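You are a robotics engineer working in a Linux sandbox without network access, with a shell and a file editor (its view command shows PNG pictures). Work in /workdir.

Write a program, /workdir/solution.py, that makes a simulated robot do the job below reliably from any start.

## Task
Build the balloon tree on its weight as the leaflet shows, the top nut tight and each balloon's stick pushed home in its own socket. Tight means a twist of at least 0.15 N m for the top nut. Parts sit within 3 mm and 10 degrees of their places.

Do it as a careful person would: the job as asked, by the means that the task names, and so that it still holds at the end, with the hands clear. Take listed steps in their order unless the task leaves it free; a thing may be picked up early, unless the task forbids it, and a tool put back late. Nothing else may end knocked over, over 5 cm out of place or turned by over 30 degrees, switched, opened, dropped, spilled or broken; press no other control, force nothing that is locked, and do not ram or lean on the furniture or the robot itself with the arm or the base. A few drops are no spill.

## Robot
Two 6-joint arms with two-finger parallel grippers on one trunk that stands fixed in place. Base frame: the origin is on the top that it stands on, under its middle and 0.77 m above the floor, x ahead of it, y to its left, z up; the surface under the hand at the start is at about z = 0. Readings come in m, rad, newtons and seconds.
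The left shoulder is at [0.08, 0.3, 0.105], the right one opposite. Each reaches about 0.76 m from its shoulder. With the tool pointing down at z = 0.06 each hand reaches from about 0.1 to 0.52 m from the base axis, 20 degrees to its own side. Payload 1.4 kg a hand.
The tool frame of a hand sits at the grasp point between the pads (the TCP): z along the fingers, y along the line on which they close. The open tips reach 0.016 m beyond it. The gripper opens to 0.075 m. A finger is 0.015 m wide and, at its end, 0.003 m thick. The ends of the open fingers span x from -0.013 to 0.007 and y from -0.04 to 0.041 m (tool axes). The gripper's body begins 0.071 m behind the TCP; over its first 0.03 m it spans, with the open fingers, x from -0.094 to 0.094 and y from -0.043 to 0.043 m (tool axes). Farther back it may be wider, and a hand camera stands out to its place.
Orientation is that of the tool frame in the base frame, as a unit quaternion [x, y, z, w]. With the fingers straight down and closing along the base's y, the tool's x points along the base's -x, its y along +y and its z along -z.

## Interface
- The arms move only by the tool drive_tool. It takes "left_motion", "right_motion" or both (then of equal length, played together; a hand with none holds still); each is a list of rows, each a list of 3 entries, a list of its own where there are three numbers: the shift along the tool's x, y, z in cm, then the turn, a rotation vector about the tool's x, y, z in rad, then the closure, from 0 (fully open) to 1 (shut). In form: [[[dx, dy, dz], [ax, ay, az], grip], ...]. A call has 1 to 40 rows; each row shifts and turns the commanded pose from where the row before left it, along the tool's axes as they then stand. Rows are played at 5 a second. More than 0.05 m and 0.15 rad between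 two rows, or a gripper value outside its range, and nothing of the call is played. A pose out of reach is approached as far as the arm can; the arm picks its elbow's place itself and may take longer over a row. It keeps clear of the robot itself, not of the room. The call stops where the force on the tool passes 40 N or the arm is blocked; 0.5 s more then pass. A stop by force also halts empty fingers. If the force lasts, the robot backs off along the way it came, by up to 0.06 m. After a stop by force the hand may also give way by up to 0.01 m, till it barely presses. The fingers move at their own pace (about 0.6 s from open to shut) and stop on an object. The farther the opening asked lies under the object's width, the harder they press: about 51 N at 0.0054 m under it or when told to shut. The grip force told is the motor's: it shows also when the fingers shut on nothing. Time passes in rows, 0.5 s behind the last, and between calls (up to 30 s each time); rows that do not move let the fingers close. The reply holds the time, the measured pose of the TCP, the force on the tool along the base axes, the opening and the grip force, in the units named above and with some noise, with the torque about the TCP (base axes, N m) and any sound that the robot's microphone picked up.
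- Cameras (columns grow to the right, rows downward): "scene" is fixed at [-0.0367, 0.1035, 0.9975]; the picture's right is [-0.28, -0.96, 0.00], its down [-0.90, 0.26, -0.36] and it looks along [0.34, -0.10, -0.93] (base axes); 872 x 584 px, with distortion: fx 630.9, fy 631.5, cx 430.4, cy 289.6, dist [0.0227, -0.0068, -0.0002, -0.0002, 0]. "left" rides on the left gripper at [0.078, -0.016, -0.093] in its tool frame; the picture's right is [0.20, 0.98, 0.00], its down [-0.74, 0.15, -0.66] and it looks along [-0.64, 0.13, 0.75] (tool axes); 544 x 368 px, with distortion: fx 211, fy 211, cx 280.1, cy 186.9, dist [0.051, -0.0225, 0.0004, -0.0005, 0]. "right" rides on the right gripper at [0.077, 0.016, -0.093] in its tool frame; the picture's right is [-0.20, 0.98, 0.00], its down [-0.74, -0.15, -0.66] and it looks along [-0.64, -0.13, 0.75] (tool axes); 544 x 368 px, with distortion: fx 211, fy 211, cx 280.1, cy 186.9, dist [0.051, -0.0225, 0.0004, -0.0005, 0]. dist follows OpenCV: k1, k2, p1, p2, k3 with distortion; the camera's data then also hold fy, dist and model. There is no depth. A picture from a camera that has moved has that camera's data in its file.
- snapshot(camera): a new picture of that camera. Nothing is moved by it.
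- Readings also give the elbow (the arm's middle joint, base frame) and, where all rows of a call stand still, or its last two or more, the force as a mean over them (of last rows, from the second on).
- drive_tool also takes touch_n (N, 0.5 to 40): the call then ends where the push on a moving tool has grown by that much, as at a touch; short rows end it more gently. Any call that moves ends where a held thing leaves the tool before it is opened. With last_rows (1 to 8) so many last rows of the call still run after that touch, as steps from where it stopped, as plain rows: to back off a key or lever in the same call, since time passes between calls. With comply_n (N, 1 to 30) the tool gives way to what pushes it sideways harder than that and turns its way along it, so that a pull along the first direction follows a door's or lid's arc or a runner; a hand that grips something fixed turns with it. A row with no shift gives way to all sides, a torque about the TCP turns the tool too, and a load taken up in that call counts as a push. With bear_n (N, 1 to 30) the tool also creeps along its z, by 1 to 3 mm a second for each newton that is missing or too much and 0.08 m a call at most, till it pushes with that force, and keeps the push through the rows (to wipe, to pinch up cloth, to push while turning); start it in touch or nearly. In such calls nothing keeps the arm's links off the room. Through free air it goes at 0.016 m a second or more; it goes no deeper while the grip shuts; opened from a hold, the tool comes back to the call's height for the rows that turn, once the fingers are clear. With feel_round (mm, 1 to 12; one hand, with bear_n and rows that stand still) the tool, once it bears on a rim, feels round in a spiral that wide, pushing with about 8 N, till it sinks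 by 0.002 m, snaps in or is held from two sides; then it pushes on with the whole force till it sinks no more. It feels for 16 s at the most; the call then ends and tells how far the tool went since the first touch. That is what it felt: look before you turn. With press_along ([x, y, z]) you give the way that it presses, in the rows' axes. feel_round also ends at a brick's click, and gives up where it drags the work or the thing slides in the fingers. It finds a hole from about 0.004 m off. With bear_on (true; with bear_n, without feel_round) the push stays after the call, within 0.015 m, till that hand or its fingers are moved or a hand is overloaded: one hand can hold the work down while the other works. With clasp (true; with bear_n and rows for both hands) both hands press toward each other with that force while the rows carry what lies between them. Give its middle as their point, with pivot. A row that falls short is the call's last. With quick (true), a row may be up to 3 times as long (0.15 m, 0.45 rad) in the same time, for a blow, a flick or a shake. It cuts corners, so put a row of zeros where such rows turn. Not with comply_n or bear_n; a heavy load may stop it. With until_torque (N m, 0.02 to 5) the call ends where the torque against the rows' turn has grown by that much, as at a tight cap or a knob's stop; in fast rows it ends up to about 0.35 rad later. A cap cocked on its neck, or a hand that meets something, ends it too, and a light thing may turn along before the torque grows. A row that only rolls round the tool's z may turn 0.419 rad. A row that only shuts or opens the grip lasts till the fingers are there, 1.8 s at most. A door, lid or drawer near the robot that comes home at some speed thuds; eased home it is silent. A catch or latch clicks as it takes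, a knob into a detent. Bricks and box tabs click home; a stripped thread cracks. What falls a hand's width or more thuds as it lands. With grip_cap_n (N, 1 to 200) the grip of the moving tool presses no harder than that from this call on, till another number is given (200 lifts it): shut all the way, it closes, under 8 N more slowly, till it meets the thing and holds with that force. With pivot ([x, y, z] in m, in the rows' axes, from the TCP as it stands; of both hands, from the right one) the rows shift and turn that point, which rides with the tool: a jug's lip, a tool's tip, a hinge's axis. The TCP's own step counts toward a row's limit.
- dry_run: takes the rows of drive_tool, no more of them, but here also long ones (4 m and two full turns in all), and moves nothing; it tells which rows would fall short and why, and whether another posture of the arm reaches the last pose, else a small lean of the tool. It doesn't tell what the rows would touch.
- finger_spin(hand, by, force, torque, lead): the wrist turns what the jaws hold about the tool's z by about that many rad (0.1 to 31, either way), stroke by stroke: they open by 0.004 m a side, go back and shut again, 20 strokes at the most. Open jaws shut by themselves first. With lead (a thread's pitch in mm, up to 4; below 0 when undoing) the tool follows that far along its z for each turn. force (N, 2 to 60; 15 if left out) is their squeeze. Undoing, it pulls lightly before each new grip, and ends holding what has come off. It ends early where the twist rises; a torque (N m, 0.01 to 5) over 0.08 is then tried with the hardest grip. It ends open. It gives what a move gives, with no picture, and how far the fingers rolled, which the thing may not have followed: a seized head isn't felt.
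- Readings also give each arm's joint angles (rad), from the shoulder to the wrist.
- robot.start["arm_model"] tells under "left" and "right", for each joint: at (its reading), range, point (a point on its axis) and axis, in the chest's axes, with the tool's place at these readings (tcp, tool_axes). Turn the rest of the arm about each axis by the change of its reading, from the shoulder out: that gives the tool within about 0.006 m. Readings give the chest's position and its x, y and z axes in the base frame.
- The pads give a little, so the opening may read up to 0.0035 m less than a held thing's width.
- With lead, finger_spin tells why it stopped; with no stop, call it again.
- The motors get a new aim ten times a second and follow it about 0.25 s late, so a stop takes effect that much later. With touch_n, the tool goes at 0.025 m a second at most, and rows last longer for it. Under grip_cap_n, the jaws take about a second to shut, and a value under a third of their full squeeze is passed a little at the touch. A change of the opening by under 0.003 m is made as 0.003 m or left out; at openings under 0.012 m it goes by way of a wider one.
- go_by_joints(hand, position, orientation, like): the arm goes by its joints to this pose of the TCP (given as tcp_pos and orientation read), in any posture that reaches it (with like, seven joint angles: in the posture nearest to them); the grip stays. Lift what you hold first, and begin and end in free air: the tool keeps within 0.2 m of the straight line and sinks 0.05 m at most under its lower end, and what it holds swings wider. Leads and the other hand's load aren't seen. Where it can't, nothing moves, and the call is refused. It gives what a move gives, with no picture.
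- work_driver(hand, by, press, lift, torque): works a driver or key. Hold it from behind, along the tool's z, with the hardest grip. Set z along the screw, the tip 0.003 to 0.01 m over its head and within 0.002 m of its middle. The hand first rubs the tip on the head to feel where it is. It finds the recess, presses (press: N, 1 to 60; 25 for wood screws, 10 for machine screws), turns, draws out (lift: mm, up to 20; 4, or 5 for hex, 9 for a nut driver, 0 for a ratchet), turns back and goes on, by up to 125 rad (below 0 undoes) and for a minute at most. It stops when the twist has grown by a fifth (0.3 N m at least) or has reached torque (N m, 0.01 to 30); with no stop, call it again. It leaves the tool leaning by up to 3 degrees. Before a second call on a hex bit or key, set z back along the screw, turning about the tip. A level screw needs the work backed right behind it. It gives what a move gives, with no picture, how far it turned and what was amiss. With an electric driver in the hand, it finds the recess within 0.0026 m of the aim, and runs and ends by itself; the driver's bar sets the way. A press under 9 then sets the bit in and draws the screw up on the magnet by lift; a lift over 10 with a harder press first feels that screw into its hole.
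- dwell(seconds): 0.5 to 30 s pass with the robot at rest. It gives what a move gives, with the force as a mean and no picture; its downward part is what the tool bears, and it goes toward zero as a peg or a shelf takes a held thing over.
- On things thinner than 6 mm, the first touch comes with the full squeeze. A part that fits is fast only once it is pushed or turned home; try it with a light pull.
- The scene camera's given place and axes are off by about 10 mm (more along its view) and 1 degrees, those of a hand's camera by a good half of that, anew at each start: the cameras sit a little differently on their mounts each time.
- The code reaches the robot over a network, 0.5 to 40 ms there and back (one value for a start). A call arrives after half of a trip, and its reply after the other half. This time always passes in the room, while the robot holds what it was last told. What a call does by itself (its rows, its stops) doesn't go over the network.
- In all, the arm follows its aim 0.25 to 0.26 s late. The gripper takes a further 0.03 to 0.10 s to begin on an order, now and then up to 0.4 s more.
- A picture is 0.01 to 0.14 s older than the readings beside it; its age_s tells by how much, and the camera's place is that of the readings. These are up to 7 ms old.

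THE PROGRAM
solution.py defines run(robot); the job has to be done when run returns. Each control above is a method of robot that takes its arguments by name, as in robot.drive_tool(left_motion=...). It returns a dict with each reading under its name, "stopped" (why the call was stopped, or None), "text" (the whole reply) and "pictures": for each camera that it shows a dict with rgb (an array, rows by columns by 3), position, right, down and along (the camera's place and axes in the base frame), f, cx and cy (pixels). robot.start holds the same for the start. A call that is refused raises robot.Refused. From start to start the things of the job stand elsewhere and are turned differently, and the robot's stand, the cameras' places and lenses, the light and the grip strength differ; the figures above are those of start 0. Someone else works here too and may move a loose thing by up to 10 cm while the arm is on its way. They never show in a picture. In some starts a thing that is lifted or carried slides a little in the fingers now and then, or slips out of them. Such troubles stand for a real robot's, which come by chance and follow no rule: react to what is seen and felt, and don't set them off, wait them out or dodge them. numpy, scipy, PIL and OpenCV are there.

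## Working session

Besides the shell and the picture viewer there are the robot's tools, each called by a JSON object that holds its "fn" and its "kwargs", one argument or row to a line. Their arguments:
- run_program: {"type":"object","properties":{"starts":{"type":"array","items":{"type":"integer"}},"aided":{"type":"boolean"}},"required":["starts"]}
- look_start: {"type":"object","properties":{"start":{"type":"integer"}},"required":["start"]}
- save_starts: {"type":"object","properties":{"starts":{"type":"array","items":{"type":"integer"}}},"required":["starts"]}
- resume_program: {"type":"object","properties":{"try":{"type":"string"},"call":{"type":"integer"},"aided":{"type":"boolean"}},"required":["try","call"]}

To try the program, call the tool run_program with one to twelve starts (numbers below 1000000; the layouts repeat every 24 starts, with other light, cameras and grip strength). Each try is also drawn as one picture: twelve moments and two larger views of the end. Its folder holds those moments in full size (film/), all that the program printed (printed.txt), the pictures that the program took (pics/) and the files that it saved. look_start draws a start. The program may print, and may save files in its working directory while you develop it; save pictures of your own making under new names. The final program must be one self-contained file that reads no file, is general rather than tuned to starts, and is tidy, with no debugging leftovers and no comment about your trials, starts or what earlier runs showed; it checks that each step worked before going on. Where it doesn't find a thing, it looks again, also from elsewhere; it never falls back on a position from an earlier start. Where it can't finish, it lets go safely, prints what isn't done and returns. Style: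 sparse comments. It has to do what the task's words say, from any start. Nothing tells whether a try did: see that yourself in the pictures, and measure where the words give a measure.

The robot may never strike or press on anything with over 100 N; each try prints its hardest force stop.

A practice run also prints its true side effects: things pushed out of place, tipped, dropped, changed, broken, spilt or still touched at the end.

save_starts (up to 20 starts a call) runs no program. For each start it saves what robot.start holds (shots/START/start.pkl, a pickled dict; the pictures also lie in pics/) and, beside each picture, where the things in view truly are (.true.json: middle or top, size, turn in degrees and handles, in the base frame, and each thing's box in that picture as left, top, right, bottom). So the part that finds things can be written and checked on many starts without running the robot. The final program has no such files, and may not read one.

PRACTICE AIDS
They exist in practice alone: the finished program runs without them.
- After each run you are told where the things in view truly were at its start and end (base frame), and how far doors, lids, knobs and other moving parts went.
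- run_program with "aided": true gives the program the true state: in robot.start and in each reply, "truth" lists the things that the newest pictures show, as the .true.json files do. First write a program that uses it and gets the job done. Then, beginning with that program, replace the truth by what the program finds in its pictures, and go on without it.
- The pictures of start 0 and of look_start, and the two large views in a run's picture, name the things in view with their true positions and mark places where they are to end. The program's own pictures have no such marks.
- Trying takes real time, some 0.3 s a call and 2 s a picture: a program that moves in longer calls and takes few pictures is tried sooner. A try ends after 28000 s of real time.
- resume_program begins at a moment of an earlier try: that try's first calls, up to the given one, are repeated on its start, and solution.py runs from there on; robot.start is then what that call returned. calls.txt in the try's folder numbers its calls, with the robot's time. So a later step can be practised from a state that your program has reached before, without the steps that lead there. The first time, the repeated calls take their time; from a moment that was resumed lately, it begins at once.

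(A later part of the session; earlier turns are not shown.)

```bash
cd /workdir && cat src/a_geom.py src/c_models.py
```

```text
import time

import cv2
import numpy as np
from scipy import ndimage, optimize
from scipy.spatial import ConvexHull
from scipy.spatial.transform import Rotation

PI = np.pi
EX, EY, EZ = np.eye(3)


# ---------------------------------------------------------------- geometry

def unit(v):
    v = np.asarray(v, float)
    return v / np.maximum(np.linalg.norm(v, axis=-1, keepdims=True), 1e-12)


def norm(v):
    return np.linalg.norm(v, axis=-1)


def wrap(a, period=2 * PI):
    return (a + period / 2) % period - period / 2


def axis_turn(k, a):
    a = np.asarray(a, float)
    R = np.zeros(a.shape + (3, 3))
    i, j = (k + 1) % 3, (k + 2) % 3
    R[..., k, k] = 1
    R[..., i, i] = R[..., j, j] = np.cos(a)
    R[..., j, i] = np.sin(a)
    R[..., i, j] = -R[..., j, i]
    return R


def rx(a):
    return axis_turn(0, a)


def ry(a):
    return axis_turn(1, a)


def rz(a):
    return axis_turn(2, a)


def rexp(v):
    return cv2.Rodrigues(np.asarray(v, float).reshape(3, 1))[0]


def rlog(R):
    return Rotation.from_matrix(R).as_rotvec()


def pose(R=None, p=(0, 0, 0)):
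    R = np.eye(3) if R is None else np.asarray(R, float)
    p = np.asarray(p, float)
    T = np.zeros(np.broadcast_shapes(R.shape[:-2], p.shape[:-1]) + (4, 4))
    T[..., :3, :3], T[..., :3, 3], T[..., 3, 3] = R, p, 1
    return T


def inv(T):
    Rt = np.swapaxes(T[..., :3, :3], -1, -2)
    return pose(Rt, -(Rt @ T[..., :3, 3:])[..., 0])


def apply(T, P):
    return np.asarray(P, float) @ np.swapaxes(T[..., :3, :3], -1, -2) + (
        T[..., None, :3, 3] if T.ndim > 2 else T[:3, 3])


def shifted(T, d):
    return pose(None, d) @ T


def twist(x):
    return pose(rexp(x[3:]), x[:3])


def untwist(T):
    return np.r_[T[:3, 3], rlog(T[:3, :3])]


def frame(z, x):
    z = unit(z)
    y = unit(np.cross(z, x))
    return np.stack([np.cross(y, z), y, np.broadcast_to(z, y.shape)], -1)


def swing(a, b):
    """The shortest rotation that takes direction a to direction b."""
    n = np.cross(unit(a), unit(b))
    return rexp(unit(n) * np.arctan2(norm(n), unit(a) @ unit(b)))


def angle(a, b):
    return np.arccos(np.clip(np.sum(unit(a) * unit(b), -1), -1, 1))


def heading(v):
    return np.arctan2(v[..., 1], v[..., 0])


def blend(A, B, s):
    w = rlog(A[:3, :3].T @ B[:3, :3])
    return pose(A[:3, :3] @ rexp(w * s), A[:3, 3] + s * (B[:3, 3] - A[:3, 3]))


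# ---------------------------------------------------------------- arm kinematics

BASE = np.array([0.06, -0.3, 0.105])
UPPER, FOREARM, WRIST = 0.264, np.array([-0.06, 0, 0.245]), 0.074
TCP = np.array([0.044, 0, 0.1663])
Q_LOW = np.array([-2.583, -1.536, 0.035, -1.536, 0.035, -2.059])
Q_HIGH = np.array([3.019, 2.059, 3.054, 1.536, 3.107, 2.059])
MIRROR = np.diag([1., -1, 1, 1])


def mirrored(hand, T):
    return MIRROR @ T @ MIRROR if hand == 'left' else T


def links(hand, q):
    """Frames of the six links; the last one is the tool's."""
    q = np.asarray(q, float)
    R1 = rz(q[..., 0])
    R2 = R1 @ ry(q[..., 1])
    R3 = R2 @ ry(q[..., 2])
    R4 = R3 @ ry(q[..., 3])
    R5 = R4 @ rx(q[..., 4] - PI / 2)
    R6 = R5 @ rz(q[..., 5])
    p2 = BASE + 0.02 * R1[..., 0]
    p3 = p2 + UPPER * R2[..., 2]
    p4 = p3 + R3 @ FOREARM
    p5 = p4 + WRIST * R4[..., 2]
    chain = zip((R1, R2, R3, R4, R5, R6), (BASE, p2, p3, p4, p5, p5 + R6 @ TCP))
    return [mirrored(hand, pose(R, p)) for R, p in chain]


def fk(hand, q):
    return links(hand, q)[5]


def ik(hand, T):
    """Joint angles for tool poses, and whether these lie within the arm's length."""
    T = mirrored(hand, T)
    R = T[..., :3, :3]
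    w = T[..., :3, 3] - R @ TCP - BASE
    q1 = heading(w)
    L = rz(-q1) @ R
    side = -np.arcsin(np.clip(L[..., 1, 2], -1, 1))
    pitch = wrap(np.arctan2(L[..., 0, 2], L[..., 2, 2]) - 2) + 2
    M = rx(-side) @ ry(-pitch) @ L
    q6 = np.arctan2(M[..., 1, 0], M[..., 0, 0])
    r = np.hypot(w[..., 0], w[..., 1]) - 0.02 - WRIST * np.sin(pitch)
    z = w[..., 2] - WRIST * np.cos(pitch)
    fore = norm(FOREARM)
    c = (r * r + z * z - UPPER ** 2 - fore ** 2) / (2 * UPPER * fore)
    bend = np.arccos(np.clip(c, -1, 1))
    q2 = np.arctan2(r, z) - np.arctan2(fore * np.sin(bend), UPPER + fore * np.cos(bend))
    q3 = bend + np.arctan2(-FOREARM[0], FOREARM[2])
    q = np.stack([q1, q2, q3, pitch - q2 - q3, side + PI / 2, q6], -1)
    return q, np.abs(c) < 1


def jacobian(hand, q):
    """Shift and turn of the tool (base axes) for each joint."""
    T = fk(hand, np.vstack([q, q + 1e-5 * np.eye(6)]))
    turn = Rotation.from_matrix(T[1:, :3, :3] @ T[0, :3, :3].T).as_rotvec()
    return np.hstack([T[1:, :3, 3] - T[0, :3, 3], turn]).T / 1e-5


def ring_probes(shape, x, y):
    for s in np.linspace(-0.9, 0.9, 6):
        for k in (1, -1):
            shape.probe([[k * (x + 0.02), s * y, 0], [s * x, k * (y + 0.02), 0]], EZ, 'wood')


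def slab_shape(x, y, z):
    s = Shape(0.008).solid(brick((-x, x), (-y, y), (0, z)), 'grey', probes=0)
    s.probe(brick(np.linspace(-1, 1, 6) * (x - 0.008), np.linspace(-1, 1, 6) * (y - 0.008), [z]), EZ, 'grey')
    ring_probes(s, x, y)
    return s.done(2)


def leaflet_shape():
    side = ((-0.0965, 0), (0.054, 0.265), (0.057, 0.265), (-0.0935, 0))
    s = Shape(0.008).solid([[x, y, z] for x in (-0.21, 0.21) for y, z in side], 'white', 1e-3, False, probes=0)
    s.solid([[x, y, z] for x in (-0.2, 0.2) for y, z in ((-0.09, 0), (0.0965, 0), (0.056, 0.26))])
    for x in np.linspace(-0.2, 0.2, 9):
        s.probe([[x, -0.0965 + 0.568 * z, z] for z in (0.006, 0.02, 0.06)], -EY, 'white')
        s.probe([[x, -0.105, 0], [x, -0.125, 0]], EZ, 'wood')
    s.probe(brick((-0.24, -0.222, 0.222, 0.24), (-0.09, -0.07), [0]), EZ, 'wood')
    return s.done(1)


DECK, SHOULDER, ROD_TOP = 0.035, 0.116, 0.1276
BOW_HOLE = np.array([0, -0.048, DECK])


def weight_shape():
    s = Shape(0.005).solid(brick((-0.065, 0.065), (-0.07, 0.07), (0, DECK)), 'navy', probes=0)
    for x, side in ((0.0438, 1), (0.0565, -1), (-0.0438, -1), (-0.0565, 1)):
        s.outline([[x, -side * 0.07, DECK], [x, side * 0.07, DECK]], EZ, 'gold', False)
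    rows = np.linspace(-0.062, 0.062, 7)
    s.probe(brick((-0.034, -0.015, 0.015, 0.034), rows, [DECK]), EZ, 'navy')
    s.probe(brick((-0.05, 0.05), rows, [DECK]), EZ, 'gold')
    ring_probes(s, 0.065, 0.07)
    s.step = 0.002
    s.outline(circle(0.0035, 0, 12)[::-1] + BOW_HOLE, EZ, 'any')
    s.solid(np.vstack([square(0.0049, DECK - 0.001), square(0.0049, SHOULDER)]), 'any', probes=0)
    return s.solid(drum(0.004, SHOULDER - 0.001, 0.004, ROD_TOP, 12), 'any', 3e-4, probes=0).done(1)


SLEEVE, HUB, NUT = 0.0231, 0.0175, 0.034


def sleeve_shape():
    s = Shape(0.002).solid(drum(0.011, -SLEEVE / 2, 0.011, SLEEVE / 2), 'gold', probes=24)
    for turn in (0, PI):
        s.outline(circle(0.0075, SLEEVE / 2), EZ, 'gold', at=pose(rx(turn)))
    return s.done(0)


def socket_poses(azimuths, tilt, radius, z):
    return [pose(rz(np.radians(a))) @ pose(ry(np.radians(tilt)), [radius, 0, z]) for a in azimuths]


SOCKETS = {'hub4': socket_poses((45, 135, 225, 315), 50, 0.03175, 0.0216),
           'hub2': socket_poses((0, 180), 32, 0.0314, 0.0208)}


def hub_shape(sockets):
    s = Shape(0.002).solid(drum(0.014, 0, 0.014, HUB), 'white')
    s.outline(square(0.00515, HUB), EZ, 'white')
    s.outline(square(0.00515, 0), EZ, 'white', at=pose(rx(PI)))
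    for at in sockets:
        s.solid(drum(0.0071, -0.021, 0.0071, 0, 16), 'white', at=at, probes=10)
        s.outline(circle(0.0033, 0, 12), EZ, 'white', at=at)
    return s.done(len(sockets))


def nut_shape():
    s = Shape(0.002).solid(drum(0.0127, -NUT / 2, 0.0127, NUT / 2), 'rose', 2e-4, probes=24)
    s.outline(circle(0.0032, NUT / 2, 12), EZ, 'rose')
    return s.outline(circle(0.0042, NUT / 2, 12), EZ, 'rose', at=pose(rx(PI))).done(0)


PEG = 0.0125


def bow_shape():
    s = Shape(0.002).solid(np.vstack([square(0.014, 0), square(0.014, 0.0015)]), 'white', probes=0)
    s.probe(square(0.0115, 0), -EZ, 'white')
    s.solid(drum(0.003, -PEG, 0.003, 0.001, 12), 'white', probes=0).probe([[0, 0, -0.011], [0, 0, -0.006]], -EZ, 'white')
    rings = ((0.015, 0.002), (0.02, 0.005), (0.019, 0.01), (0.0145, 0.019), (0.0065, 0.026))
    return s.solid(np.vstack([circle(r, z, 16) for r, z in rings]), 'red', 15e-4, False, probes=30).done(4)


HEART = np.array([[0, 69], [13, 80], [36, 103], [40.5, 112], [41, 124], [34, 133], [21, 138.5], [7, 134], [0, 122]]) / 1000
BELLY = {'pink': 0.108, 'purple': 0.108, 'teal': 0.105, 'star': 0.093}
STICK = 0.0525


def inflated(seam, apex):
    rings = [np.insert(apex + (np.array(seam) - apex) * np.cos(a), 1, 0.016 * np.sin(a), axis=1)
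             for a in np.radians([0, 30, -30, 60, -60, 85, -85])]
    return np.vstack(rings)


def balloon_shape(kind):
    s = Shape(0.002)
    s.solid(np.vstack([circle(0.0018, 0, 12), drum(0.003, 0.001, 0.003, STICK + 0.001, 12)]), 'white', 1e-4, False, probes=0)
    s.solid(np.vstack([circle(0.003, STICK, 12), drum(0.008, 0.061, 0.008, 0.07, 12)]), 'white', 3e-4, False, probes=0)
    s.probe(brick([0], [0], np.linspace(0.024, 0.064, 14)), 0 * EZ, 'white')
    s.step, apex = 0.004, np.array([0, BELLY[kind]])
    if kind == 'teal':
        lobes = [circle(0.04, 0, 20)[:, :2] + apex]
    elif kind == 'star':
        a = np.arange(10) * PI / 5
        rim = np.c_[np.sin(a), np.cos(a)] * np.tile([0.0415, 0.0258], 5)[:, None] + apex
        lobes = [[rim[k - 1], rim[k], rim[k + 1], apex] for k in range(0, 10, 2)]
    else:
        lobes = [HEART, HEART * [-1, 1]]
    for seam in lobes:
        s.solid(inflated(seam, apex), 'gold' if kind == 'star' else kind, 1e-3, False, probes=40 // len(lobes))
    return s.done(2)


def finger_shape():
    """The finger on the tool's +y side, with its pad in the plane y = 0."""
    cuts = [np.array([[xp, 0, z], [xp, yp, z], [xm, 0, z], [xm, ym, z]]) / 1000 for z, xp, yp, xm, ym in (
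        (15, 6, 2.8, -4.4, 2.8), (12, 6.8, 2.8, -7.6, 3), (-3, 6.8, 4.8, -20, 4), (-22, 6.8, 10.5, -33, 5),
        (-46, 6.8, 21, -50, 8), (-63, 13, 24, -80, 12))]
    s = Shape(0.003)
    for k in range(5):
        s.solid(np.vstack(cuts[k:k + 2]), 'grey' if k < 4 else None, 15e-5, False)
    return s.done()


def limb(*solids):
    s = Shape(1)
    for points in solids:
        s.solid(points)
    return s.done()


def axle(radius, half, centre=(0, 0, 0)):
    return apply(pose(rx(PI / 2), centre), drum(radius, -half, radius, half, 8))


BALLOONS = tuple(BELLY)
SHAPES = {'weight': weight_shape(), 'block': slab_shape(0.115, 0.125, 0.022), 'board': slab_shape(0.085, 0.115, 0.018),
          'leaflet': leaflet_shape(), 'sleeve': sleeve_shape(), 'nut': nut_shape(), 'bow': bow_shape(),
          **{kind: hub_shape(at) for kind, at in SOCKETS.items()}, **{kind: balloon_shape(kind) for kind in BALLOONS}}
FINGER = finger_shape()
PALM = limb(brick((-0.094, 0.012), (-0.048, 0.048), (-0.09, -0.063)))
LINKS = [limb(drum(0.05, -0.105, 0.05, -0.04, 8), axle(0.042, 0.05, (0.02, 0, 0))),
         limb(brick((-0.03, 0.03), (-0.036, 0.036), (0, 0.264)), axle(0.04, 0.048, (0, 0, 0.264))),
         limb(brick((-0.09, 0.03), (-0.048, 0.048), (-0.03, 0.06)), brick((-0.087, -0.033), (-0.03, 0.03), (0.05, 0.245))),
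         limb(axle(0.032, 0.036), brick((-0.092, -0.03), (-0.031, 0.031), (0, 0.105))),
         limb(drum(0.032, -0.03, 0.032, 0.04, 8)),
         limb(drum(0.032, -0.13, 0.032, -0.08, 8) - [0.044, 0, 0], brick((-0.02, 0.1), (-0.022, 0.022), (-0.135, -0.09)))]
```

```bash
cd /workdir && cat src/b0_paint.py src/b1_shape.py src/d_sight.py
```

```text
# ---------------------------------------------------------------- colours

PAINTS = ['wood', 'grey', 'navy', 'white', 'gold', 'red', 'rose', 'pink', 'purple', 'teal', 'any']
BOARD_TINT = np.array([0.98, 1, 1.07])


def paint_table():
    """For each paint, how well each of 32 x 32 x 32 colours suits it."""
    c = (np.indices((32, 32, 32)).reshape(3, -1).T + 0.5) / 32
    h, s, v = cv2.cvtColor(c[None].astype(np.float32), cv2.COLOR_RGB2HSV)[0].T

    def band(x, lo, hi=9, soft=0.1):
        return np.clip((x - lo) / soft + 0.5, 0, 1) * np.clip((hi - x) / soft + 0.5, 0, 1)

    def hue(lo, hi):
        return band(wrap(h - (lo + hi) / 2, 360), (lo - hi) / 2, (hi - lo) / 2, 7)

    gold = hue(14, 66) * band(s, 0.74 - 0.035 * np.clip(h - 39, 0, 12)) * band(v, 0.05)
    warm = hue(10, 70) * band(s, 0.07, 0.36, 0.08)
    return np.stack([
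        hue(16, 48) * band(s, 0.24) * band(v, 0.25) * (1 - gold),
        band(s * v, -1, 0.1, 0.04) * band(s, -1, 0.45, 0.3) * band(v, -1, 0.56) * (1 - 0.6 * warm * band(v, 0.27)),
        hue(208, 258) * band(s, 0.28) * band(v, -1, 0.62) + 0.4 * band(v, -1, 0.1, 0.05),
        band(s, -1, 0.25) * band(v, 0.53) + 0.7 * warm * band(v, 0.24, 0.53),
        gold,
        hue(350, 370) * band(s, 0.8 - 0.4 * v, 9, 0.15),
        hue(322, 358) * band(s, 0.13, 0.66),
        hue(324, 370) * band(s, 0.15) * band(v, 0.25),
        hue(256, 324) * band(s, 0.25) + 0.6 * hue(324, 340) * band(s, 0.6),
        hue(140, 202) * band(s, 0.3),
        np.full_like(h, 0.5)]).clip(0, 1).astype(np.float32)


PAINT_TABLE = paint_table()
PAINT = dict(zip(PAINTS, PAINT_TABLE))
GROUND = np.minimum(PAINT['wood'] + PAINT['grey'] + PAINT['navy'], 1)


def colour_code(rgb):
    c = np.clip(rgb * 32, 0, 31).astype(np.int16)
    return c[..., 0] * 1024 + c[..., 1] * 32 + c[..., 2]


# ---------------------------------------------------------------- solid models

FAR, CELL = 0.075, 0.003


def circle(radius, z, n=24):
    a = (np.arange(n) + 0.5) * 2 * PI / n
    return np.c_[radius * np.cos(a), radius * np.sin(a), np.full(n, z)]


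def drum(r0, z0, r1, z1, n=24):
    return np.vstack([circle(r0, z0, n), circle(r1, z1, n)])


def brick(x, y, z):
    return np.array([[a, b, c] for a in x for b in y for c in z], float)


def square(half, z):
    return circle(half * np.sqrt(2), z, 4)


def spread_out(points, n):
    chosen, far = [], norm(points - points.mean(0))
    for _ in range(min(n, len(points))):
        chosen.append(points[far.argmax()])
        far = np.minimum(far if len(chosen) > 1 else 9, norm(points - chosen[-1]))
    return chosen


class Shape:
    """A union of convex solids, with sample points on every edge that a picture can show."""

    def __init__(self, step):
        self.step, self.solids, self.rows, self.probes = step, [], [], []

    def edge(self, a, b, n1, n2, sharp, paint, slop):
        length = norm(b - a)
        n = max(1, int(round(length / self.step)))
        for s in (np.arange(n) + 0.5) / n:
            self.rows.append(np.r_[a + s * (b - a), (b - a) / length, n1, n2,
                                   sharp, PAINTS.index(paint), slop, length / n])

    def probe(self, points, normal, paint):
        """Points at which a picture should show the paint."""
        self.probes += [np.r_[p, normal, PAINTS.index(paint)] for p in points]
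        return self

    def solid(self, points, paint=None, slop=1e-4, creases=True, at=np.eye(4), probes=12):
        points = apply(at, points)
        hull = ConvexHull(points)
        planes = hull.equations[np.unique(hull.equations.round(5), axis=0, return_index=True)[1]]
        corners = points[hull.vertices]
        middle = (corners.min(0) + corners.max(0)) / 2
        self.solids.append((planes, middle, norm(corners - middle).max(), corners))
        for p in spread_out(corners, probes if paint else 0):
            inward = unit(corners.mean(0) - p)
            self.probe([p + inward * (0.002 + 2 * slop)], -inward, paint)
        for i, others in enumerate(hull.neighbors if paint else []):
            for k, j in enumerate(others):
                n1, n2 = hull.equations[i, :3], hull.equations[j, :3]
                if j > i and n1 @ n2 < 0.99999:
                    a, b = points[np.delete(hull.simplices[i], k)]
                    self.edge(a, b, n1, n2, creases and n1 @ n2 < 0.6, paint, slop)
        return self

    def outline(self, points, normal, paint, closed=True, slop=1e-4, at=np.eye(4)):
        """A hole's rim or a printed line; the paint lies to the right, seen against the normal."""
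        points, normal = apply(at, points), at[:3, :3] @ normal
        ends = np.roll(points, -1, 0) if closed else points[1:]
        for a, b in zip(points, ends):
            self.edge(a, b, normal, normal, 2, paint, slop)
        return self

    def done(self, fold=1):
        """fold: how many times the shape repeats round its z axis (0 if it is round)."""
        self.fold, self.probes, self.field = fold, np.array(self.probes), None
        rows = np.array(self.rows).reshape(-1, 16)
        touched = sum((rows[:, :3] @ s[0][:, :3].T + s[0][:, 3]).max(1) < 1e-5 for s in self.solids)
        rows = rows[touched < 2]
        self.P, self.T, self.N1, self.N2 = (rows[:, k:k + 3] for k in (0, 3, 6, 9))
        self.sharp, self.paint = rows[:, 12].astype(int), rows[:, 13].astype(int)
        self.slop, self.length = rows[:, 14], rows[:, 15]
        self.corners = np.vstack([s[3] for s in self.solids])
        self.middle = (self.corners.min(0) + self.corners.max(0)) / 2
        self.radius = norm(self.corners - self.middle).max()
        self.low, self.high = self.corners.min(0) - FAR, self.corners.max(0) + FAR
        return self

    def contour(self, eye):
        """Edge samples that face the eye, and for each the side on which its paint lies."""
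        to_eye = unit(eye - self.P)
        f1, f2 = np.sum(self.N1 * to_eye, 1), np.sum(self.N2 * to_eye, 1)
        rim = (f1 > 0) != (f2 > 0)
        crease = (self.sharp > 0) & (np.minimum(f1, f2) > 0.12)
        i = np.flatnonzero(rim | crease)
        outward = np.where(self.sharp[i, None] == 2, np.cross(self.N1[i], self.T[i]),
                           self.N1[i] + self.N2[i])
        return i, outward, rim[i] | (self.sharp[i] == 2)

    def hides(self, eye, P, grow=-2e-4):
        """Whether the lines from the eye to the points pass through the shape."""
        hit = np.zeros(len(P), bool)
        D = P - eye
        DD = np.sum(D * D, 1)

        def passing(middle, radius):
            s = np.clip(D @ (middle - eye) / DD, 0, 1)
            return norm(eye + s[:, None] * D - middle) < radius + max(grow, 0)

        if not passing(self.middle, self.radius).any():
            return hit
        for planes, middle, radius, _ in self.solids:
            i = np.flatnonzero(passing(middle, radius) & ~hit)
            if len(i):
                height = planes[:, :3] @ eye + planes[:, 3] - grow
                rate = D[i] @ planes[:, :3].T
                s = -height / np.where(np.abs(rate) < 1e-12, 1e-12, rate)
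                enter = np.where(rate < 0, s, 0).max(1)
                leave = np.where(rate >= 0, s, 1).min(1)
                hit[i] = np.maximum(enter, 0) < np.minimum(leave, 1)
        return hit

    def depth(self, P):
        return np.min([(P @ planes[:, :3].T + planes[:, 3]).max(-1) for planes, *_ in self.solids], 0)

    def distance(self, P):
        """Distance of points from the shape: hardly ever too large, and cut off at FAR."""
        d = np.full(len(P), FAR)
        near = np.flatnonzero(((P > self.low) & (P < self.high)).all(1))
        if sum(len(s[0]) for s in self.solids) < 45:
            d[near] = self.depth(P[near])
        elif len(near):
            if self.field is None:
                axes = [np.arange(a, b + CELL, CELL) for a, b in zip(self.low, self.high)]
                self.field = np.array([self.depth(sheet) for sheet in np.stack(np.meshgrid(*axes, indexing='ij'), -1)])
            d[near] = ndimage.map_coordinates(self.field, (P[near] - self.low).T / CELL, order=1, mode='nearest')
        return np.minimum(d, FAR)


# ---------------------------------------------------------------- pictures

HANDS = ('left', 'right')


def camera_pose(picture):
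    return pose(frame(picture['along'], picture['right']), picture['position'])


class Shot:
    """One picture; C is the camera's pose and bodies are the (shape, pose) pairs of the robot."""

    def __init__(self, camera, picture, stance):
        self.camera, self.stance = camera, stance
        self.rgb = np.ascontiguousarray(picture['rgb'][..., :3], np.uint8)
        self.gain, self.codes = np.float32([1, 1, 1]) / 255, None
        self.f = np.array([picture['f'], picture.get('fy', picture['f'])])
        self.centre = np.array([picture['cx'], picture['cy']])
        self.k = np.array(picture.get('dist', np.zeros(5)), float)
        self.size = np.array(self.rgb.shape[1::-1])
        self.C, self.bodies = camera_pose(picture), []
        self.slack = np.zeros(12)

    def project(self, P):
        """Pixels, depths and whether the points lie within the picture."""
        Q = (P - self.C[:3, 3]) @ self.C[:3, :3]
        depth = np.maximum(Q[..., 2], 1e-4)
        x, y = Q[..., 0] / depth, Q[..., 1] / depth
        r2 = x * x + y * y
        r = np.minimum(r2, 2.8)
        k1, k2, p1, p2, k3 = self.k
        scale = 1 + r * (k1 + r * (k2 + r * k3))
        uv = np.stack([x * scale + 2 * p1 * x * y + p2 * (r + 2 * x * x),
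                       y * scale + 2 * p2 * x * y + p1 * (r + 2 * y * y)], -1) * self.f + self.centre
        return uv, depth, (depth > 0.015) & (r2 < 2.8) & ((uv > 2) & (uv < self.size - 3)).all(-1)

    def colours(self, uv):
        flat = np.clip(uv, -9, 9999).reshape(-1, 2).astype(np.float32)
        rows = np.zeros((len(flat) // 1024 + 1, 1024, 2), np.float32)
        rows.reshape(-1, 2)[:len(flat)] = flat
        out = cv2.remap(self.rgb, rows, None, cv2.INTER_LINEAR, borderMode=cv2.BORDER_REPLICATE)
        return out.reshape(-1, 3)[:len(flat)].reshape(uv.shape[:-1] + (3,)) * self.gain

    def blank(self, bodies, afresh=False):
        """Mark the pixels that the bodies cover as telling nothing."""
        if afresh or self.codes is None:
            self.codes = colour_code(self.rgb * self.gain)
            bodies = self.bodies + bodies
        for shape, T in bodies:
            for *_, corners in shape.solids:
                uv, depth, _ = self.project(apply(T, corners))
                if depth.min() > 0.01:
                    hull = cv2.convexHull(np.clip(uv, -5000, 5000).round().astype(np.int32))
                    cv2.fillConvexPoly(self.codes, hull, -1)
                    cv2.polylines(self.codes, [hull], True, -1, 3)

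    def look_up(self, P):
        """Colour codes at the points; -1 where they can't be seen."""
        uv, _, inside = self.project(P)
        u, v = np.moveaxis((uv * inside[..., None] + 0.5).astype(np.int32), -1, 0)
        return np.where(inside, self.codes[v, u], -1)

    def hidden(self, P, bodies):
        out = np.zeros(len(P), bool)
        for shape, T in bodies:
            R, p = T[:3, :3], T[:3, 3]
            i = np.flatnonzero(~out)
            out[i] = shape.hides((self.C[:3, 3] - p) @ R, (P[i] - p) @ R)
        return out

    def in_front(self, shape, T, bodies):
        """Those bodies that might hide part of the shape."""
        if not bodies:
            return []
        eye = self.C[:3, 3]
        to = apply(T, shape.middle) - eye
        others = np.array([apply(B, s.middle) for s, B in bodies]) - eye
        radii = np.array([s.radius for s, _ in bodies])
        spread = np.arcsin(np.minimum(radii / norm(others), 1)) + np.arcsin(min(shape.radius / norm(to), 1))
        near = ((angle(others, to) < spread) | (norm(others) < radii)) & (norm(others) - radii < norm(to) + shape.radius)
        return [b for b, k in zip(bodies, near) if k]


class Edges:
    """The visible edges of one shape in one shot, and where the picture has them."""

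    def __init__(self, shot, shape, T, bodies, spacing=2.5):
        self.shot, self.shape = shot, shape
        eye = (shot.C[:3, 3] - T[:3, 3]) @ T[:3, :3]
        i, outward, rim = shape.contour(eye)
        P = apply(T, shape.P[i])
        uv, depth, inside = shot.project(P)
        along = shot.project(P + shape.T[i] @ T[:3, :3].T * 1e-4)[0] - uv
        pixels = norm(along) * 1e4 * shape.length[i]
        keep = inside & (np.diff(np.r_[0, np.cumsum(np.minimum(pixels / spacing, 1)) // 1]) > 0)
        keep[keep] = ~shape.hides(eye, shape.P[i[keep]])
        keep[keep] = ~shot.hidden(P[keep], shot.in_front(shape, T, bodies))
        self.i, self.rim = i[keep], rim[keep]
        aside = shot.project(P[keep] + outward[keep] @ T[:3, :3].T * 1e-4)[0] - uv[keep]
        self.side = np.sign(along[keep, 0] * aside[:, 1] - along[keep, 1] * aside[:, 0] + 1e-12)
        self.count = len(self.i)

    def place(self, T):
        """Project the samples; W tells how far each moves across its edge for a twist of the shape."""
        shot, shape = self.shot, self.shape
        P = apply(T, shape.P[self.i])
        moved, depth, _ = shot.project(P + 1e-5 * np.vstack([np.zeros(3), np.eye(3)])[:, None])
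        self.uv, self.scale = moved[0], shot.f[0] / depth[0]
        J = (moved[1:] - moved[0]) * 1e5
        along = unit(np.einsum('nk,knc->nc', shape.T[self.i] @ T[:3, :3].T, J))
        self.normal = np.c_[-along[:, 1], along[:, 0]] * self.side[:, None]
        g = np.einsum('knc,nc->nk', J, self.normal)
        self.W = np.hstack([g, np.cross(P, g)])

    def search(self, reach):
        """Look across each edge, up to reach pixels, for the step in colour that suits it best."""
        shape, n = self.shape, self.count
        reach = np.clip(reach + 2 * shape.slop[self.i] * self.scale, 2, 40)
        step = np.maximum(reach / 16, 0.5)
        half = int(np.ceil((reach / step).max())) + 6
        t = np.arange(-half, half + 1) * step[:, None]
        line = self.uv[:, None] + t[..., None] * self.normal[:, None]
        beside = self.normal[:, None, ::-1] * [0.9, -0.9]
        rgb = self.shot.colours(np.stack([line - beside, line, line + beside])).mean(0)
        paint = PAINT_TABLE[shape.paint[self.i, None], colour_code(rgb)]
        slope = np.sqrt(np.sum((rgb[:, 2:] - rgb[:, :-2]) ** 2, -1))
        slope = (slope[:, :-2] + 2 * slope[:, 1:-1] + slope[:, 2:]) / 4
        a, b, c = slope[:, 3:-5], slope[:, 4:-4], slope[:, 5:-3]
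        sums = np.cumsum(np.c_[np.zeros(n), paint], 1)
        mean = (sums[:, 4:] - sums[:, :-4]) / 4
        inner, outer = mean[:, :-9], mean[:, 9:]
        suits = np.where(self.rim[:, None], (0.15 + inner) * (1.1 - 0.7 * outer), 0.1 + 0.4 * (inner + outer))
        t = t[:, 6:-6]
        score = ((b >= a) & (b > c)) * b * b / (b * b + 0.05 ** 2) * suits * np.exp(-2 * (t / reach[:, None]) ** 2)
        score[np.abs(t) > reach[:, None]] = 0
        k = (np.arange(n), score.argmax(1))
        a, b, c = a[k], b[k], c[k]
        self.r = t[k] + step * np.clip((a - c) / np.minimum(2 * (a - 2 * b + c), -1e-9), -0.5, 0.5)
        self.strength = b * b / (b * b + 0.05 ** 2) * np.minimum(suits[k] / 0.5, 1) * (score[k] > 0)
        self.trust = self.strength * score[k] / (score.sum(1) + 1e-9)
        self.sigma = np.sqrt(0.45 ** 2 + (shape.slop[self.i] * self.scale) ** 2 + (0.1 * reach) ** 2)

    def equations(self, T, wobble=8e-5):
        """Normal equations for a twist of the shape, allowing for bloom and for model error."""
        w = self.trust / self.sigma ** 2 / (1 + (self.r / (1.5 * self.sigma)) ** 2) ** 1.5
        w *= min(1, (60 / max(self.trust.sum(), 1)) ** 0.5) * 0.6
        J = np.c_[self.W, self.rim * 0.3, self.W[:, :3] * wobble]
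        H, b = J.T @ (J * w[:, None]), J.T @ (w * self.r)
        K = H[:6, 6:] @ np.linalg.inv(H[6:, 6:] + np.eye(4))
        return H[:6, :6] - K @ H[6:, :6], b[:6] - K @ b[6:]

    def agreement(self):
        """The share of the edges that the picture bears out."""
        return np.sum(self.strength * np.exp(-0.25 * (self.r / self.sigma) ** 2)) / max(self.count, 1)


def adjoint(T):
    """Maps a twist in the axes of T to a twist about the base's origin."""
    R, p = T[:3, :3], T[:3, 3]
    return np.block([[R, np.cross(p, R.T).T], [np.zeros((3, 3)), R]])
```

```bash
cd /workdir && cat src/e_world.py src/g_room.py
```

```text
# ---------------------------------------------------------------- estimate of robot and things

LINK_MASS = ((0, (0, 0, 0)), (1.3, (0, 0, 0.14)), (1.0, (-0.055, 0, 0.125)), (0.45, (-0.05, 0, 0.05)),
             (0.35, (0, 0, 0.005)), (0.65, (-0.035, 0, -0.08)))
JOINT_AXIS = (2, 1, 1, 1, 0, 2)
FLEX = np.array([0.0006, 0.0014, 0.005, 0.014, 0.013])
BACKLASH = np.array([0.0036, 0.0006, 0.0005, 0.0007, 0.0017, 0.002])


def joint_twists(hand, frames):
    axes = np.array([F[:3, k] for F, k in zip(frames, JOINT_AXIS)])
    if hand == 'left':
        axes *= np.array([-1, 1, 1, 1, -1, -1])[:, None]
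    points = np.array([F[:3, 3] for F in frames[:5] + frames[4:5]])
    return np.vstack([np.cross(points, axes).T, axes.T])


def gravity_torque(hand, q):
    frames = links(hand, q)
    loads = [np.r_[0, 0, -9.81 * m, np.cross(apply(F, c), [0, 0, -9.81 * m])] for F, (m, c) in zip(frames, LINK_MASS)]
    return np.sum(np.cumsum(loads[::-1], 0)[::-1] * joint_twists(hand, frames).T, 1)


def finger_poses(tool, gap):
    return [tool @ side @ pose(None, [0, gap / 2, 0]) for side in (np.eye(4), MIRROR)]


class Stance:
    """One arm's readings: joint angles, the way each joint last went, and the opening."""

    def __init__(self, hand, q, way, gap):
        self.q, self.way, self.gap = np.array(q), np.array(way), gap
        self.terms = np.hstack([np.eye(6), np.eye(6), np.diag(gravity_torque(hand, q))[:, 1:], -np.diag(way)])


class Thing:
    def __init__(self, kind, T, at):
        self.kind, self.shape, self.T, self.at = kind, SHAPES[kind], T, at
        self.parent, self.agreement = None, 0


class World:
    """A Gaussian estimate of the arms' errors, the cameras' places and the things' poses."""

    DRIFT = 0.001
    PLAY = 0.0006

    def __init__(self, start):
        self.cov, self.things = np.zeros((0, 0)), []
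        self.mount, self.mount_at, self.error, self.error_at, self.foot, self.foot_at = {}, {}, {}, {}, {}, {}
        for hand in HANDS:
            tool = pose(Rotation.from_quat(start[hand + '_orientation']).as_matrix(), start[hand + '_tcp_pos'])
            self.mount[hand] = inv(tool) @ camera_pose(start['pictures'][hand])
            self.mount_at[hand] = self.grow([0.0045] * 3 + [0.007] * 3)
            self.error[hand] = np.r_[np.zeros(12), FLEX, BACKLASH]
            self.error_at[hand] = self.grow(np.r_[[0.022] * 6, [0] * 6, 0.7 * FLEX, 0.4 * BACKLASH])
            self.foot[hand] = links(hand, np.zeros(6))[0] @ pose(ry(-0.019))
            self.foot_at[hand] = self.grow([0.008, 0.004, 0.003, 0.005, 0.012, 0.002])
        self.mount['scene'] = camera_pose(start['pictures']['scene'])
        self.mount_at['scene'] = self.grow([0.01, 0.01, 0.02] + [0.02] * 3)

    def grow(self, sigma):
        n = len(self.cov)
        self.cov = np.pad(self.cov, (0, len(sigma)))
        self.cov[n:, n:] = np.diag(np.square(sigma))
        return slice(n, len(self.cov))

    def add(self, kind, T, sigma):
        self.things.append(Thing(kind, T, self.grow(sigma)))
        return self.things[-1]

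    def reset(self, thing, parent, T, cov):
        """Forget what was known of the thing's pose."""
        thing.parent, thing.T = parent, T
        self.cov[thing.at, :] = self.cov[:, thing.at] = 0
        self.cov[thing.at, thing.at] = cov

    def loosen(self, thing, cov):
        self.cov[thing.at, thing.at] += cov

    def wander(self, hand, distance):
        """The part of an arm's error that no model catches changes as the posture does."""
        keep, at = np.exp(-distance ** 2), np.arange(6, 12) + self.error_at[hand].start
        self.error[hand][6:12] *= keep
        self.cov[at] *= keep
        self.cov[:, at] *= keep
        self.cov[at, at] += self.DRIFT ** 2 * (1 - keep ** 2)

    def stand(self, hand):
        """Takes poses from the arm's own frame to where they truly are."""
        return self.foot[hand] @ mirrored(hand, pose(None, -BASE))

    def true_q(self, hand, stance):
        return stance.q + stance.terms @ self.error[hand]

    def frames(self, stances, slack=np.zeros(12)):
        """Link frames of both arms, and how the tools move with the unknowns (the last 12 are play)."""
        out = {None: ([np.eye(4)], np.zeros((6, len(self.cov) + 12)))}
        for k, hand in enumerate(HANDS):
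            frames = list(self.stand(hand) @ links(hand, self.true_q(hand, stances[hand]) + slack[6 * k:6 * k + 6]))
            A = np.zeros((6, len(self.cov) + 12))
            A[:, self.foot_at[hand]] = adjoint(self.foot[hand])
            J = joint_twists(hand, frames)
            A[:, self.error_at[hand]] = J @ stances[hand].terms
            A[:, len(self.cov) + 6 * k:][:, :6] = J
            out[hand] = frames, A
        return out

    def locate(self, thing, frames):
        if isinstance(thing.parent, Thing):
            P, A = self.locate(thing.parent, frames)
        else:
            P, A = frames[thing.parent][0][-1], frames[thing.parent][1]
        T, A = P @ thing.T, A.copy()
        A[:, thing.at] += adjoint(T)
        return T, A

    def attach(self, thing, parent, stances):
        """Let the thing ride on a hand or on another thing from now on (None: it stays put)."""
        frames, n = self.frames(stances), len(self.cov)
        T, before = self.locate(thing, frames)
        thing.parent, thing.T = parent, np.eye(4)
        thing.T = inv(self.locate(thing, frames)[0]) @ T
        F = np.eye(n)
        F[thing.at] += (adjoint(inv(T)) @ (before - self.locate(thing, frames)[1]))[:, :n]
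        self.cov = F @ self.cov @ F.T

    def aim(self, shot):
        frames = self.frames(shot.stance, shot.slack)
        (*_, tool), A = frames[shot.camera if shot.camera in HANDS else None]
        shot.C, A = tool @ self.mount[shot.camera], A.copy()
        A[:, self.mount_at[shot.camera]] += adjoint(shot.C)
        shot.bodies, shot.fingers = [], []
        for hand in HANDS:
            arm = frames[hand][0]
            pads = finger_poses(arm[5], shot.stance[hand].gap)
            shot.bodies += [(FINGER, T) for T in pads] + [(PALM, arm[5])]
            shot.bodies += list(zip(LINKS, arm))[:5 if hand == shot.camera else 6]
            if hand == shot.camera:
                shot.fingers = pads
        return frames, A

    def memo(self):
        return self.cov.copy(), dict(self.mount), dict(self.error), dict(self.foot), [thing.T for thing in self.things]

    def recall(self, memo):
        self.cov, self.mount, self.error, self.foot = (part.copy() for part in memo[:4])
        for thing, T in zip(self.things, memo[4]):
            thing.T = T

    def nudge(self, dx):
        for camera, at in self.mount_at.items():
            self.mount[camera] = self.mount[camera] @ twist(dx[at])
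        for hand, at in self.error_at.items():
            self.error[hand] = self.error[hand] + dx[at]
            self.foot[hand] = self.foot[hand] @ twist(dx[self.foot_at[hand]])
        for thing in self.things:
            thing.T = thing.T @ twist(dx[thing.at])

    def absorb(self, shots, things, play=PLAY, rounds=7, fingers=False, reach=36):
        """Fit the estimate to the edges of the things in the shots."""
        n = len(self.cov)
        x, cov, play_cov = np.zeros(n), self.cov, np.eye(12) * play ** 2
        edges, first = {}, {}
        for shot in shots:
            shot.slack = np.zeros(12)
        for turn in range(rounds):
            H, b, backs = np.zeros((n, n)), np.zeros(n), []
            for shot in shots:
                frames, camera = self.aim(shot)
                placed = {thing: self.locate(thing, frames) for thing in self.things}
                targets = [(thing, thing.shape) + placed[thing] for thing in things]
                if fingers:
                    targets += [(k, FINGER, T, frames[shot.camera][1]) for k, T in enumerate(shot.fingers)]
                Hs, bs = np.zeros((n + 12, n + 12)), np.zeros(n + 12)
                for key, shape, T, A in targets:
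                    if turn % 3 == 0:
                        bodies = shot.bodies + [(other.shape, at[0]) for other, at in placed.items()]
                        edges[shot, key] = Edges(shot, shape, T, [body for body in bodies if body[1] is not T])
                    e = edges[shot, key]
                    if e.count < 6:
                        continue
                    A = A - camera
                    e.place(T)
                    if (shot, key) not in first:
                        first[shot, key] = A[:, :n] @ self.cov @ A[:, :n].T + A[:, n:] @ play_cov @ A[:, n:].T
                    spread = np.sqrt(np.sum(e.W @ first[shot, key] * e.W, 1))
                    e.search(1.5 + np.minimum(3 * spread, reach) * max(0, 1 - turn / (rounds - 1.5)) ** 2)
                    H6, b6 = e.equations(T)
                    Hs += A.T @ H6 @ A
                    bs += A.T @ b6
                K = np.linalg.inv(Hs[n:, n:] + np.eye(12) / play ** 2)
                rest = bs[n:] - shot.slack / play ** 2
                H += Hs[:n, :n] - Hs[:n, n:] @ K @ Hs[n:, :n]
                b += bs[:n] - Hs[:n, n:] @ K @ rest
                backs.append((K @ rest, K @ Hs[n:, :n]))
            cov = np.linalg.solve(np.eye(n) + self.cov @ H, self.cov)
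            dx = cov @ (b + H @ x) - x
            x += dx
            self.nudge(dx)
            for shot, (own, linked) in zip(shots, backs):
                shot.slack = shot.slack + own - linked @ dx
        self.cov = (cov + cov.T) / 2
        for shot in shots:
            self.aim(shot)
        return {key: e for key, e in edges.items() if e.count >= 6}


# ---------------------------------------------------------------- keeping clear of things

def beads(a, b, n, radius):
    return np.c_[np.linspace(a, b, n), np.full(n, radius)]


def finger_beads():
    cuts = [(0.016, -0.005, 0.003), (0.011, -0.009, 0.003), (0.006, -0.013, 0.0037), (0, -0.018, 0.0045), (-0.006, -0.023, 0.006),
            (-0.013, -0.028, 0.008), (-0.021, -0.033, 0.0105), (-0.03, -0.04, 0.014), (-0.04, -0.047, 0.019), (-0.05, -0.058, 0.022)]
    out = []
    for z, back, thick in cuts:
        r = min(thick, 0.008) / 2
        out.append(beads([0.007 - r, r, min(z, 0.016 - r)], [back + 0.002, r, min(z, 0.016 - r)], 2 + int(-back / 0.014), r))
        if thick > 0.01:
            out.append([[0.007 - r, thick - r, z, r], [back / 2, thick * 0.7 - r, z, r]])
    return np.vstack(out)


FINGER_BEADS = finger_beads()
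HAND_BEADS = np.vstack([beads([x, -0.048, -0.076], [x, 0.048, -0.076], 5, 0.014) for x in (0.002, -0.025, -0.055, -0.082)]
                       + [beads([-0.044, 0, -0.105], [-0.044, 0, -0.166], 3, 0.036)])
CAMERA_BEADS = np.vstack([beads([0.01, 0.005, -0.125], [0.062, 0.014, -0.108], 4, 0.011), [[0.084, 0.017, -0.101, 0.019]]])
LINK_BEADS = {1: beads([0, 0, 0.07], [0, 0, 0.264], 5, 0.046),
              2: np.vstack([beads([-0.06, 0, 0.07], [-0.06, 0, 0.21], 4, 0.038), [[-0.055, 0, 0.01, 0.052]]]),
              3: np.vstack([[[0, 0, 0, 0.04]], beads([-0.06, 0, 0.025], [-0.06, 0, 0.074], 2, 0.038)])}
FIXTURES = [(limb(drum(0.055, 0, 0.055, 0.09, 8) + [0.03, 0, 0], drum(0.03, 0, 0.03, 0.7, 8) + [0.01, 0, 0]), np.eye(4)),
            (limb(brick((-0.1, 0.7), (-0.95, -0.63), (0, 0.4))), np.eye(4)),
            (limb(brick((0.72, 1), (-1, 1), (0, 1))), np.eye(4))] + [
            (limb(brick((0.02, 0.1), (y - 0.102, y + 0.102), (0, 0.02))), np.eye(4)) for y in (-0.3, 0.3)]


def shape_beads(shape):
    if not hasattr(shape, 'beads'):
        P = np.array(spread_out(np.vstack([shape.corners, shape.P]), 70))
        shape.beads = np.c_[P, np.zeros(len(P))]
    return shape.beads


def tool_beads(hand, gap, load=None):
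    """Spheres (x, y, z, radius) that fill the hand and its load, in the tool's frame."""
    finger = FINGER_BEADS + [0, gap / 2, 0, 0]
    parts = [finger, finger * [1, -1, 1, 1], HAND_BEADS, CAMERA_BEADS * [1, -1 if hand == 'left' else 1, 1, 1]]
    if load is not None:
        shape, T = load
        parts.append(np.c_[apply(T, shape_beads(shape)[:, :3]), shape_beads(shape)[:, 3]])
    return np.vstack(parts)


def arm_bodies(frames, gap):
    return [(FINGER, T) for T in finger_poses(frames[5], gap)] + [(PALM, frames[5])] + list(zip(LINKS, frames))


def clearance_of(P, radius, bodies, table=True):
    """The least distance from each set of spheres to the bodies and the table."""
    flat = P.reshape(-1, 3)
    d = np.minimum(flat[:, 2], FAR) if table else np.full(len(flat), FAR)
    low, high = flat.min(0), flat.max(0)
    for shape, T in bodies:
        corners = apply(T, shape.corners)
        a, b = corners.min(0) - FAR, corners.max(0) + FAR
        if (a < high).all() and (b > low).all():
            i = np.flatnonzero((flat[:, 1] > a[1]) & (flat[:, 1] < b[1]) & (flat[:, 0] > a[0]) & (flat[:, 0] < b[0]) & (flat[:, 2] < b[2]))
            d[i] = np.minimum(d[i], shape.distance((flat[i] - T[:3, 3]) @ T[:3, :3]))
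    return np.minimum((np.where(d < FAR - 1e-6, d, 1).reshape(P.shape[:-1]) - radius).min(-1), 0.06)


def posture_margin(q):
    """How far (rad, roughly) joint readings are from the joints' ends and from folding the arm onto itself."""
    reach = 0.02 + UPPER * np.sin(q[..., 1]) + (ry(q[..., 1] + q[..., 2]) @ FOREARM)[..., 0] + WRIST * np.sin(q[..., 1:4].sum(-1))
    ends = np.minimum(q - Q_LOW, Q_HIGH - q).min(-1)
    return np.min([ends, 4 * (reach - 0.11), 2.6 - q[..., 2], q[..., 2] - 0.5, 1.35 - np.abs(q[..., 4] - PI / 2)], 0)


class Room:
    """The obstacles for one arm; joint angles here are the true ones, not the readings."""

    def __init__(self, hand, world, bodies, gap, load=None):
        self.hand, self.stand, self.bodies = hand, world.stand(hand), bodies + FIXTURES
        self.offset, self.beads = world.error[hand][:6], tool_beads(hand, gap, load)

    def margin(self, q):
        return posture_margin(q - self.offset)

    def solve(self, T):
        q, within = ik(self.hand, inv(self.stand) @ T)
        return q, np.where(within, self.margin(q), -1)

    def tool(self, q):
        return self.stand @ fk(self.hand, q)

    def clearance(self, q, beads=None):
        q, beads = np.atleast_2d(q), self.beads if beads is None else beads
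        if not len(q):
            return np.zeros(0)
        frames = [self.stand @ F for F in links(self.hand, q)]
        hand = apply(frames[5], beads[:, :3])
        P = np.concatenate([hand] + [apply(frames[k], b[:, :3]) for k, b in LINK_BEADS.items()], 1)
        radius = np.concatenate([beads[:, 3]] + [b[:, 3] + 0.004 for b in LINK_BEADS.values()])
        own = clearance_of((hand - frames[1][:, None, :3, 3]) @ frames[1][:, :3, :3], beads[:, 3], [(LINKS[1], np.eye(4))], False)
        base = (norm(hand[..., :2] - frames[0][:, None, :2, 3]) - beads[:, 3]).min(1) - 0.06
        return np.min([clearance_of(P, radius, self.bodies), own - 0.01, base], 0)

    def passable(self, a, b, ends, margin):
        """Whether the straight way in joint space is free; near the ends of the trip it may be as tight as they are."""
        q = np.linspace(a, b, int(np.abs(b - a).max() / 0.04) + 2)
        need = np.full(len(q), margin)
        room = np.full(len(q), 0.06)
        for end, clear in ends:
            away = np.abs(q - end).max(1)
            need = np.minimum(need, clear - 0.002 + 0.04 * away)
            room = np.minimum(room, self.margin(end) - 0.02 + 0.3 * away)
        if (self.margin(q) < room).any():
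            return False
        return all((self.clearance(q[k]) >= need[k]).all() for k in (slice(2, None, 5), slice(None)))

    def route(self, start, goal, margin=0.02):
        """Waypoints from start to goal (two trees grown toward each other), or None."""
        ends = list(zip((start, goal), self.clearance([start, goal])))

        def free(a, b):
            return self.passable(a, b, ends, margin)

        if free(start, goal):
            return [start, goal]
        trees = [[[start]], [[goal]]]
        for k in range(260):
            mine, other = trees[k % 2], trees[1 - k % 2]
            if k < 24:
                root = mine[0][0]
                lift = shifted(self.tool(root), RNG.normal(size=3) * 0.025 + [0, 0, 0.05]) @ twist(RNG.normal(size=6) * [0, 0, 0.02, 0.1, 0.15, 0.1] - [0, 0, 0.02, 0, 0.1, 0])
                aim = self.solve(lift)[0]
            else:
                aim = start + RNG.random(6) * (goal - start) + RNG.normal(size=6) * [0.3, 0.3, 0.4, 0.4, 0.4, 0.5] - [0, 0.15, 0.15, 0, 0, 0]
            path = min(mine, key=lambda p: norm(p[-1] - aim))
            aim = path[-1] + (aim - path[-1]) * min(1, 0.7 / norm(aim - path[-1]))
            if self.margin(aim) < 0.06 or not free(path[-1], aim):
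                continue
            mine.append(path + [aim])
            for back in sorted(other, key=lambda p: norm(p[-1] - aim))[:2]:
                if free(aim, back[-1]):
                    way = (mine[-1] + back[::-1])[::-1 if k % 2 else 1]
                    short = [0]
                    while short[-1] < len(way) - 1:
                        short.append(next(j for j in range(len(way) - 1, short[-1], -1) if j == short[-1] + 1 or free(way[short[-1]], way[j])))
                    return [way[j] for j in short]
        return None
```

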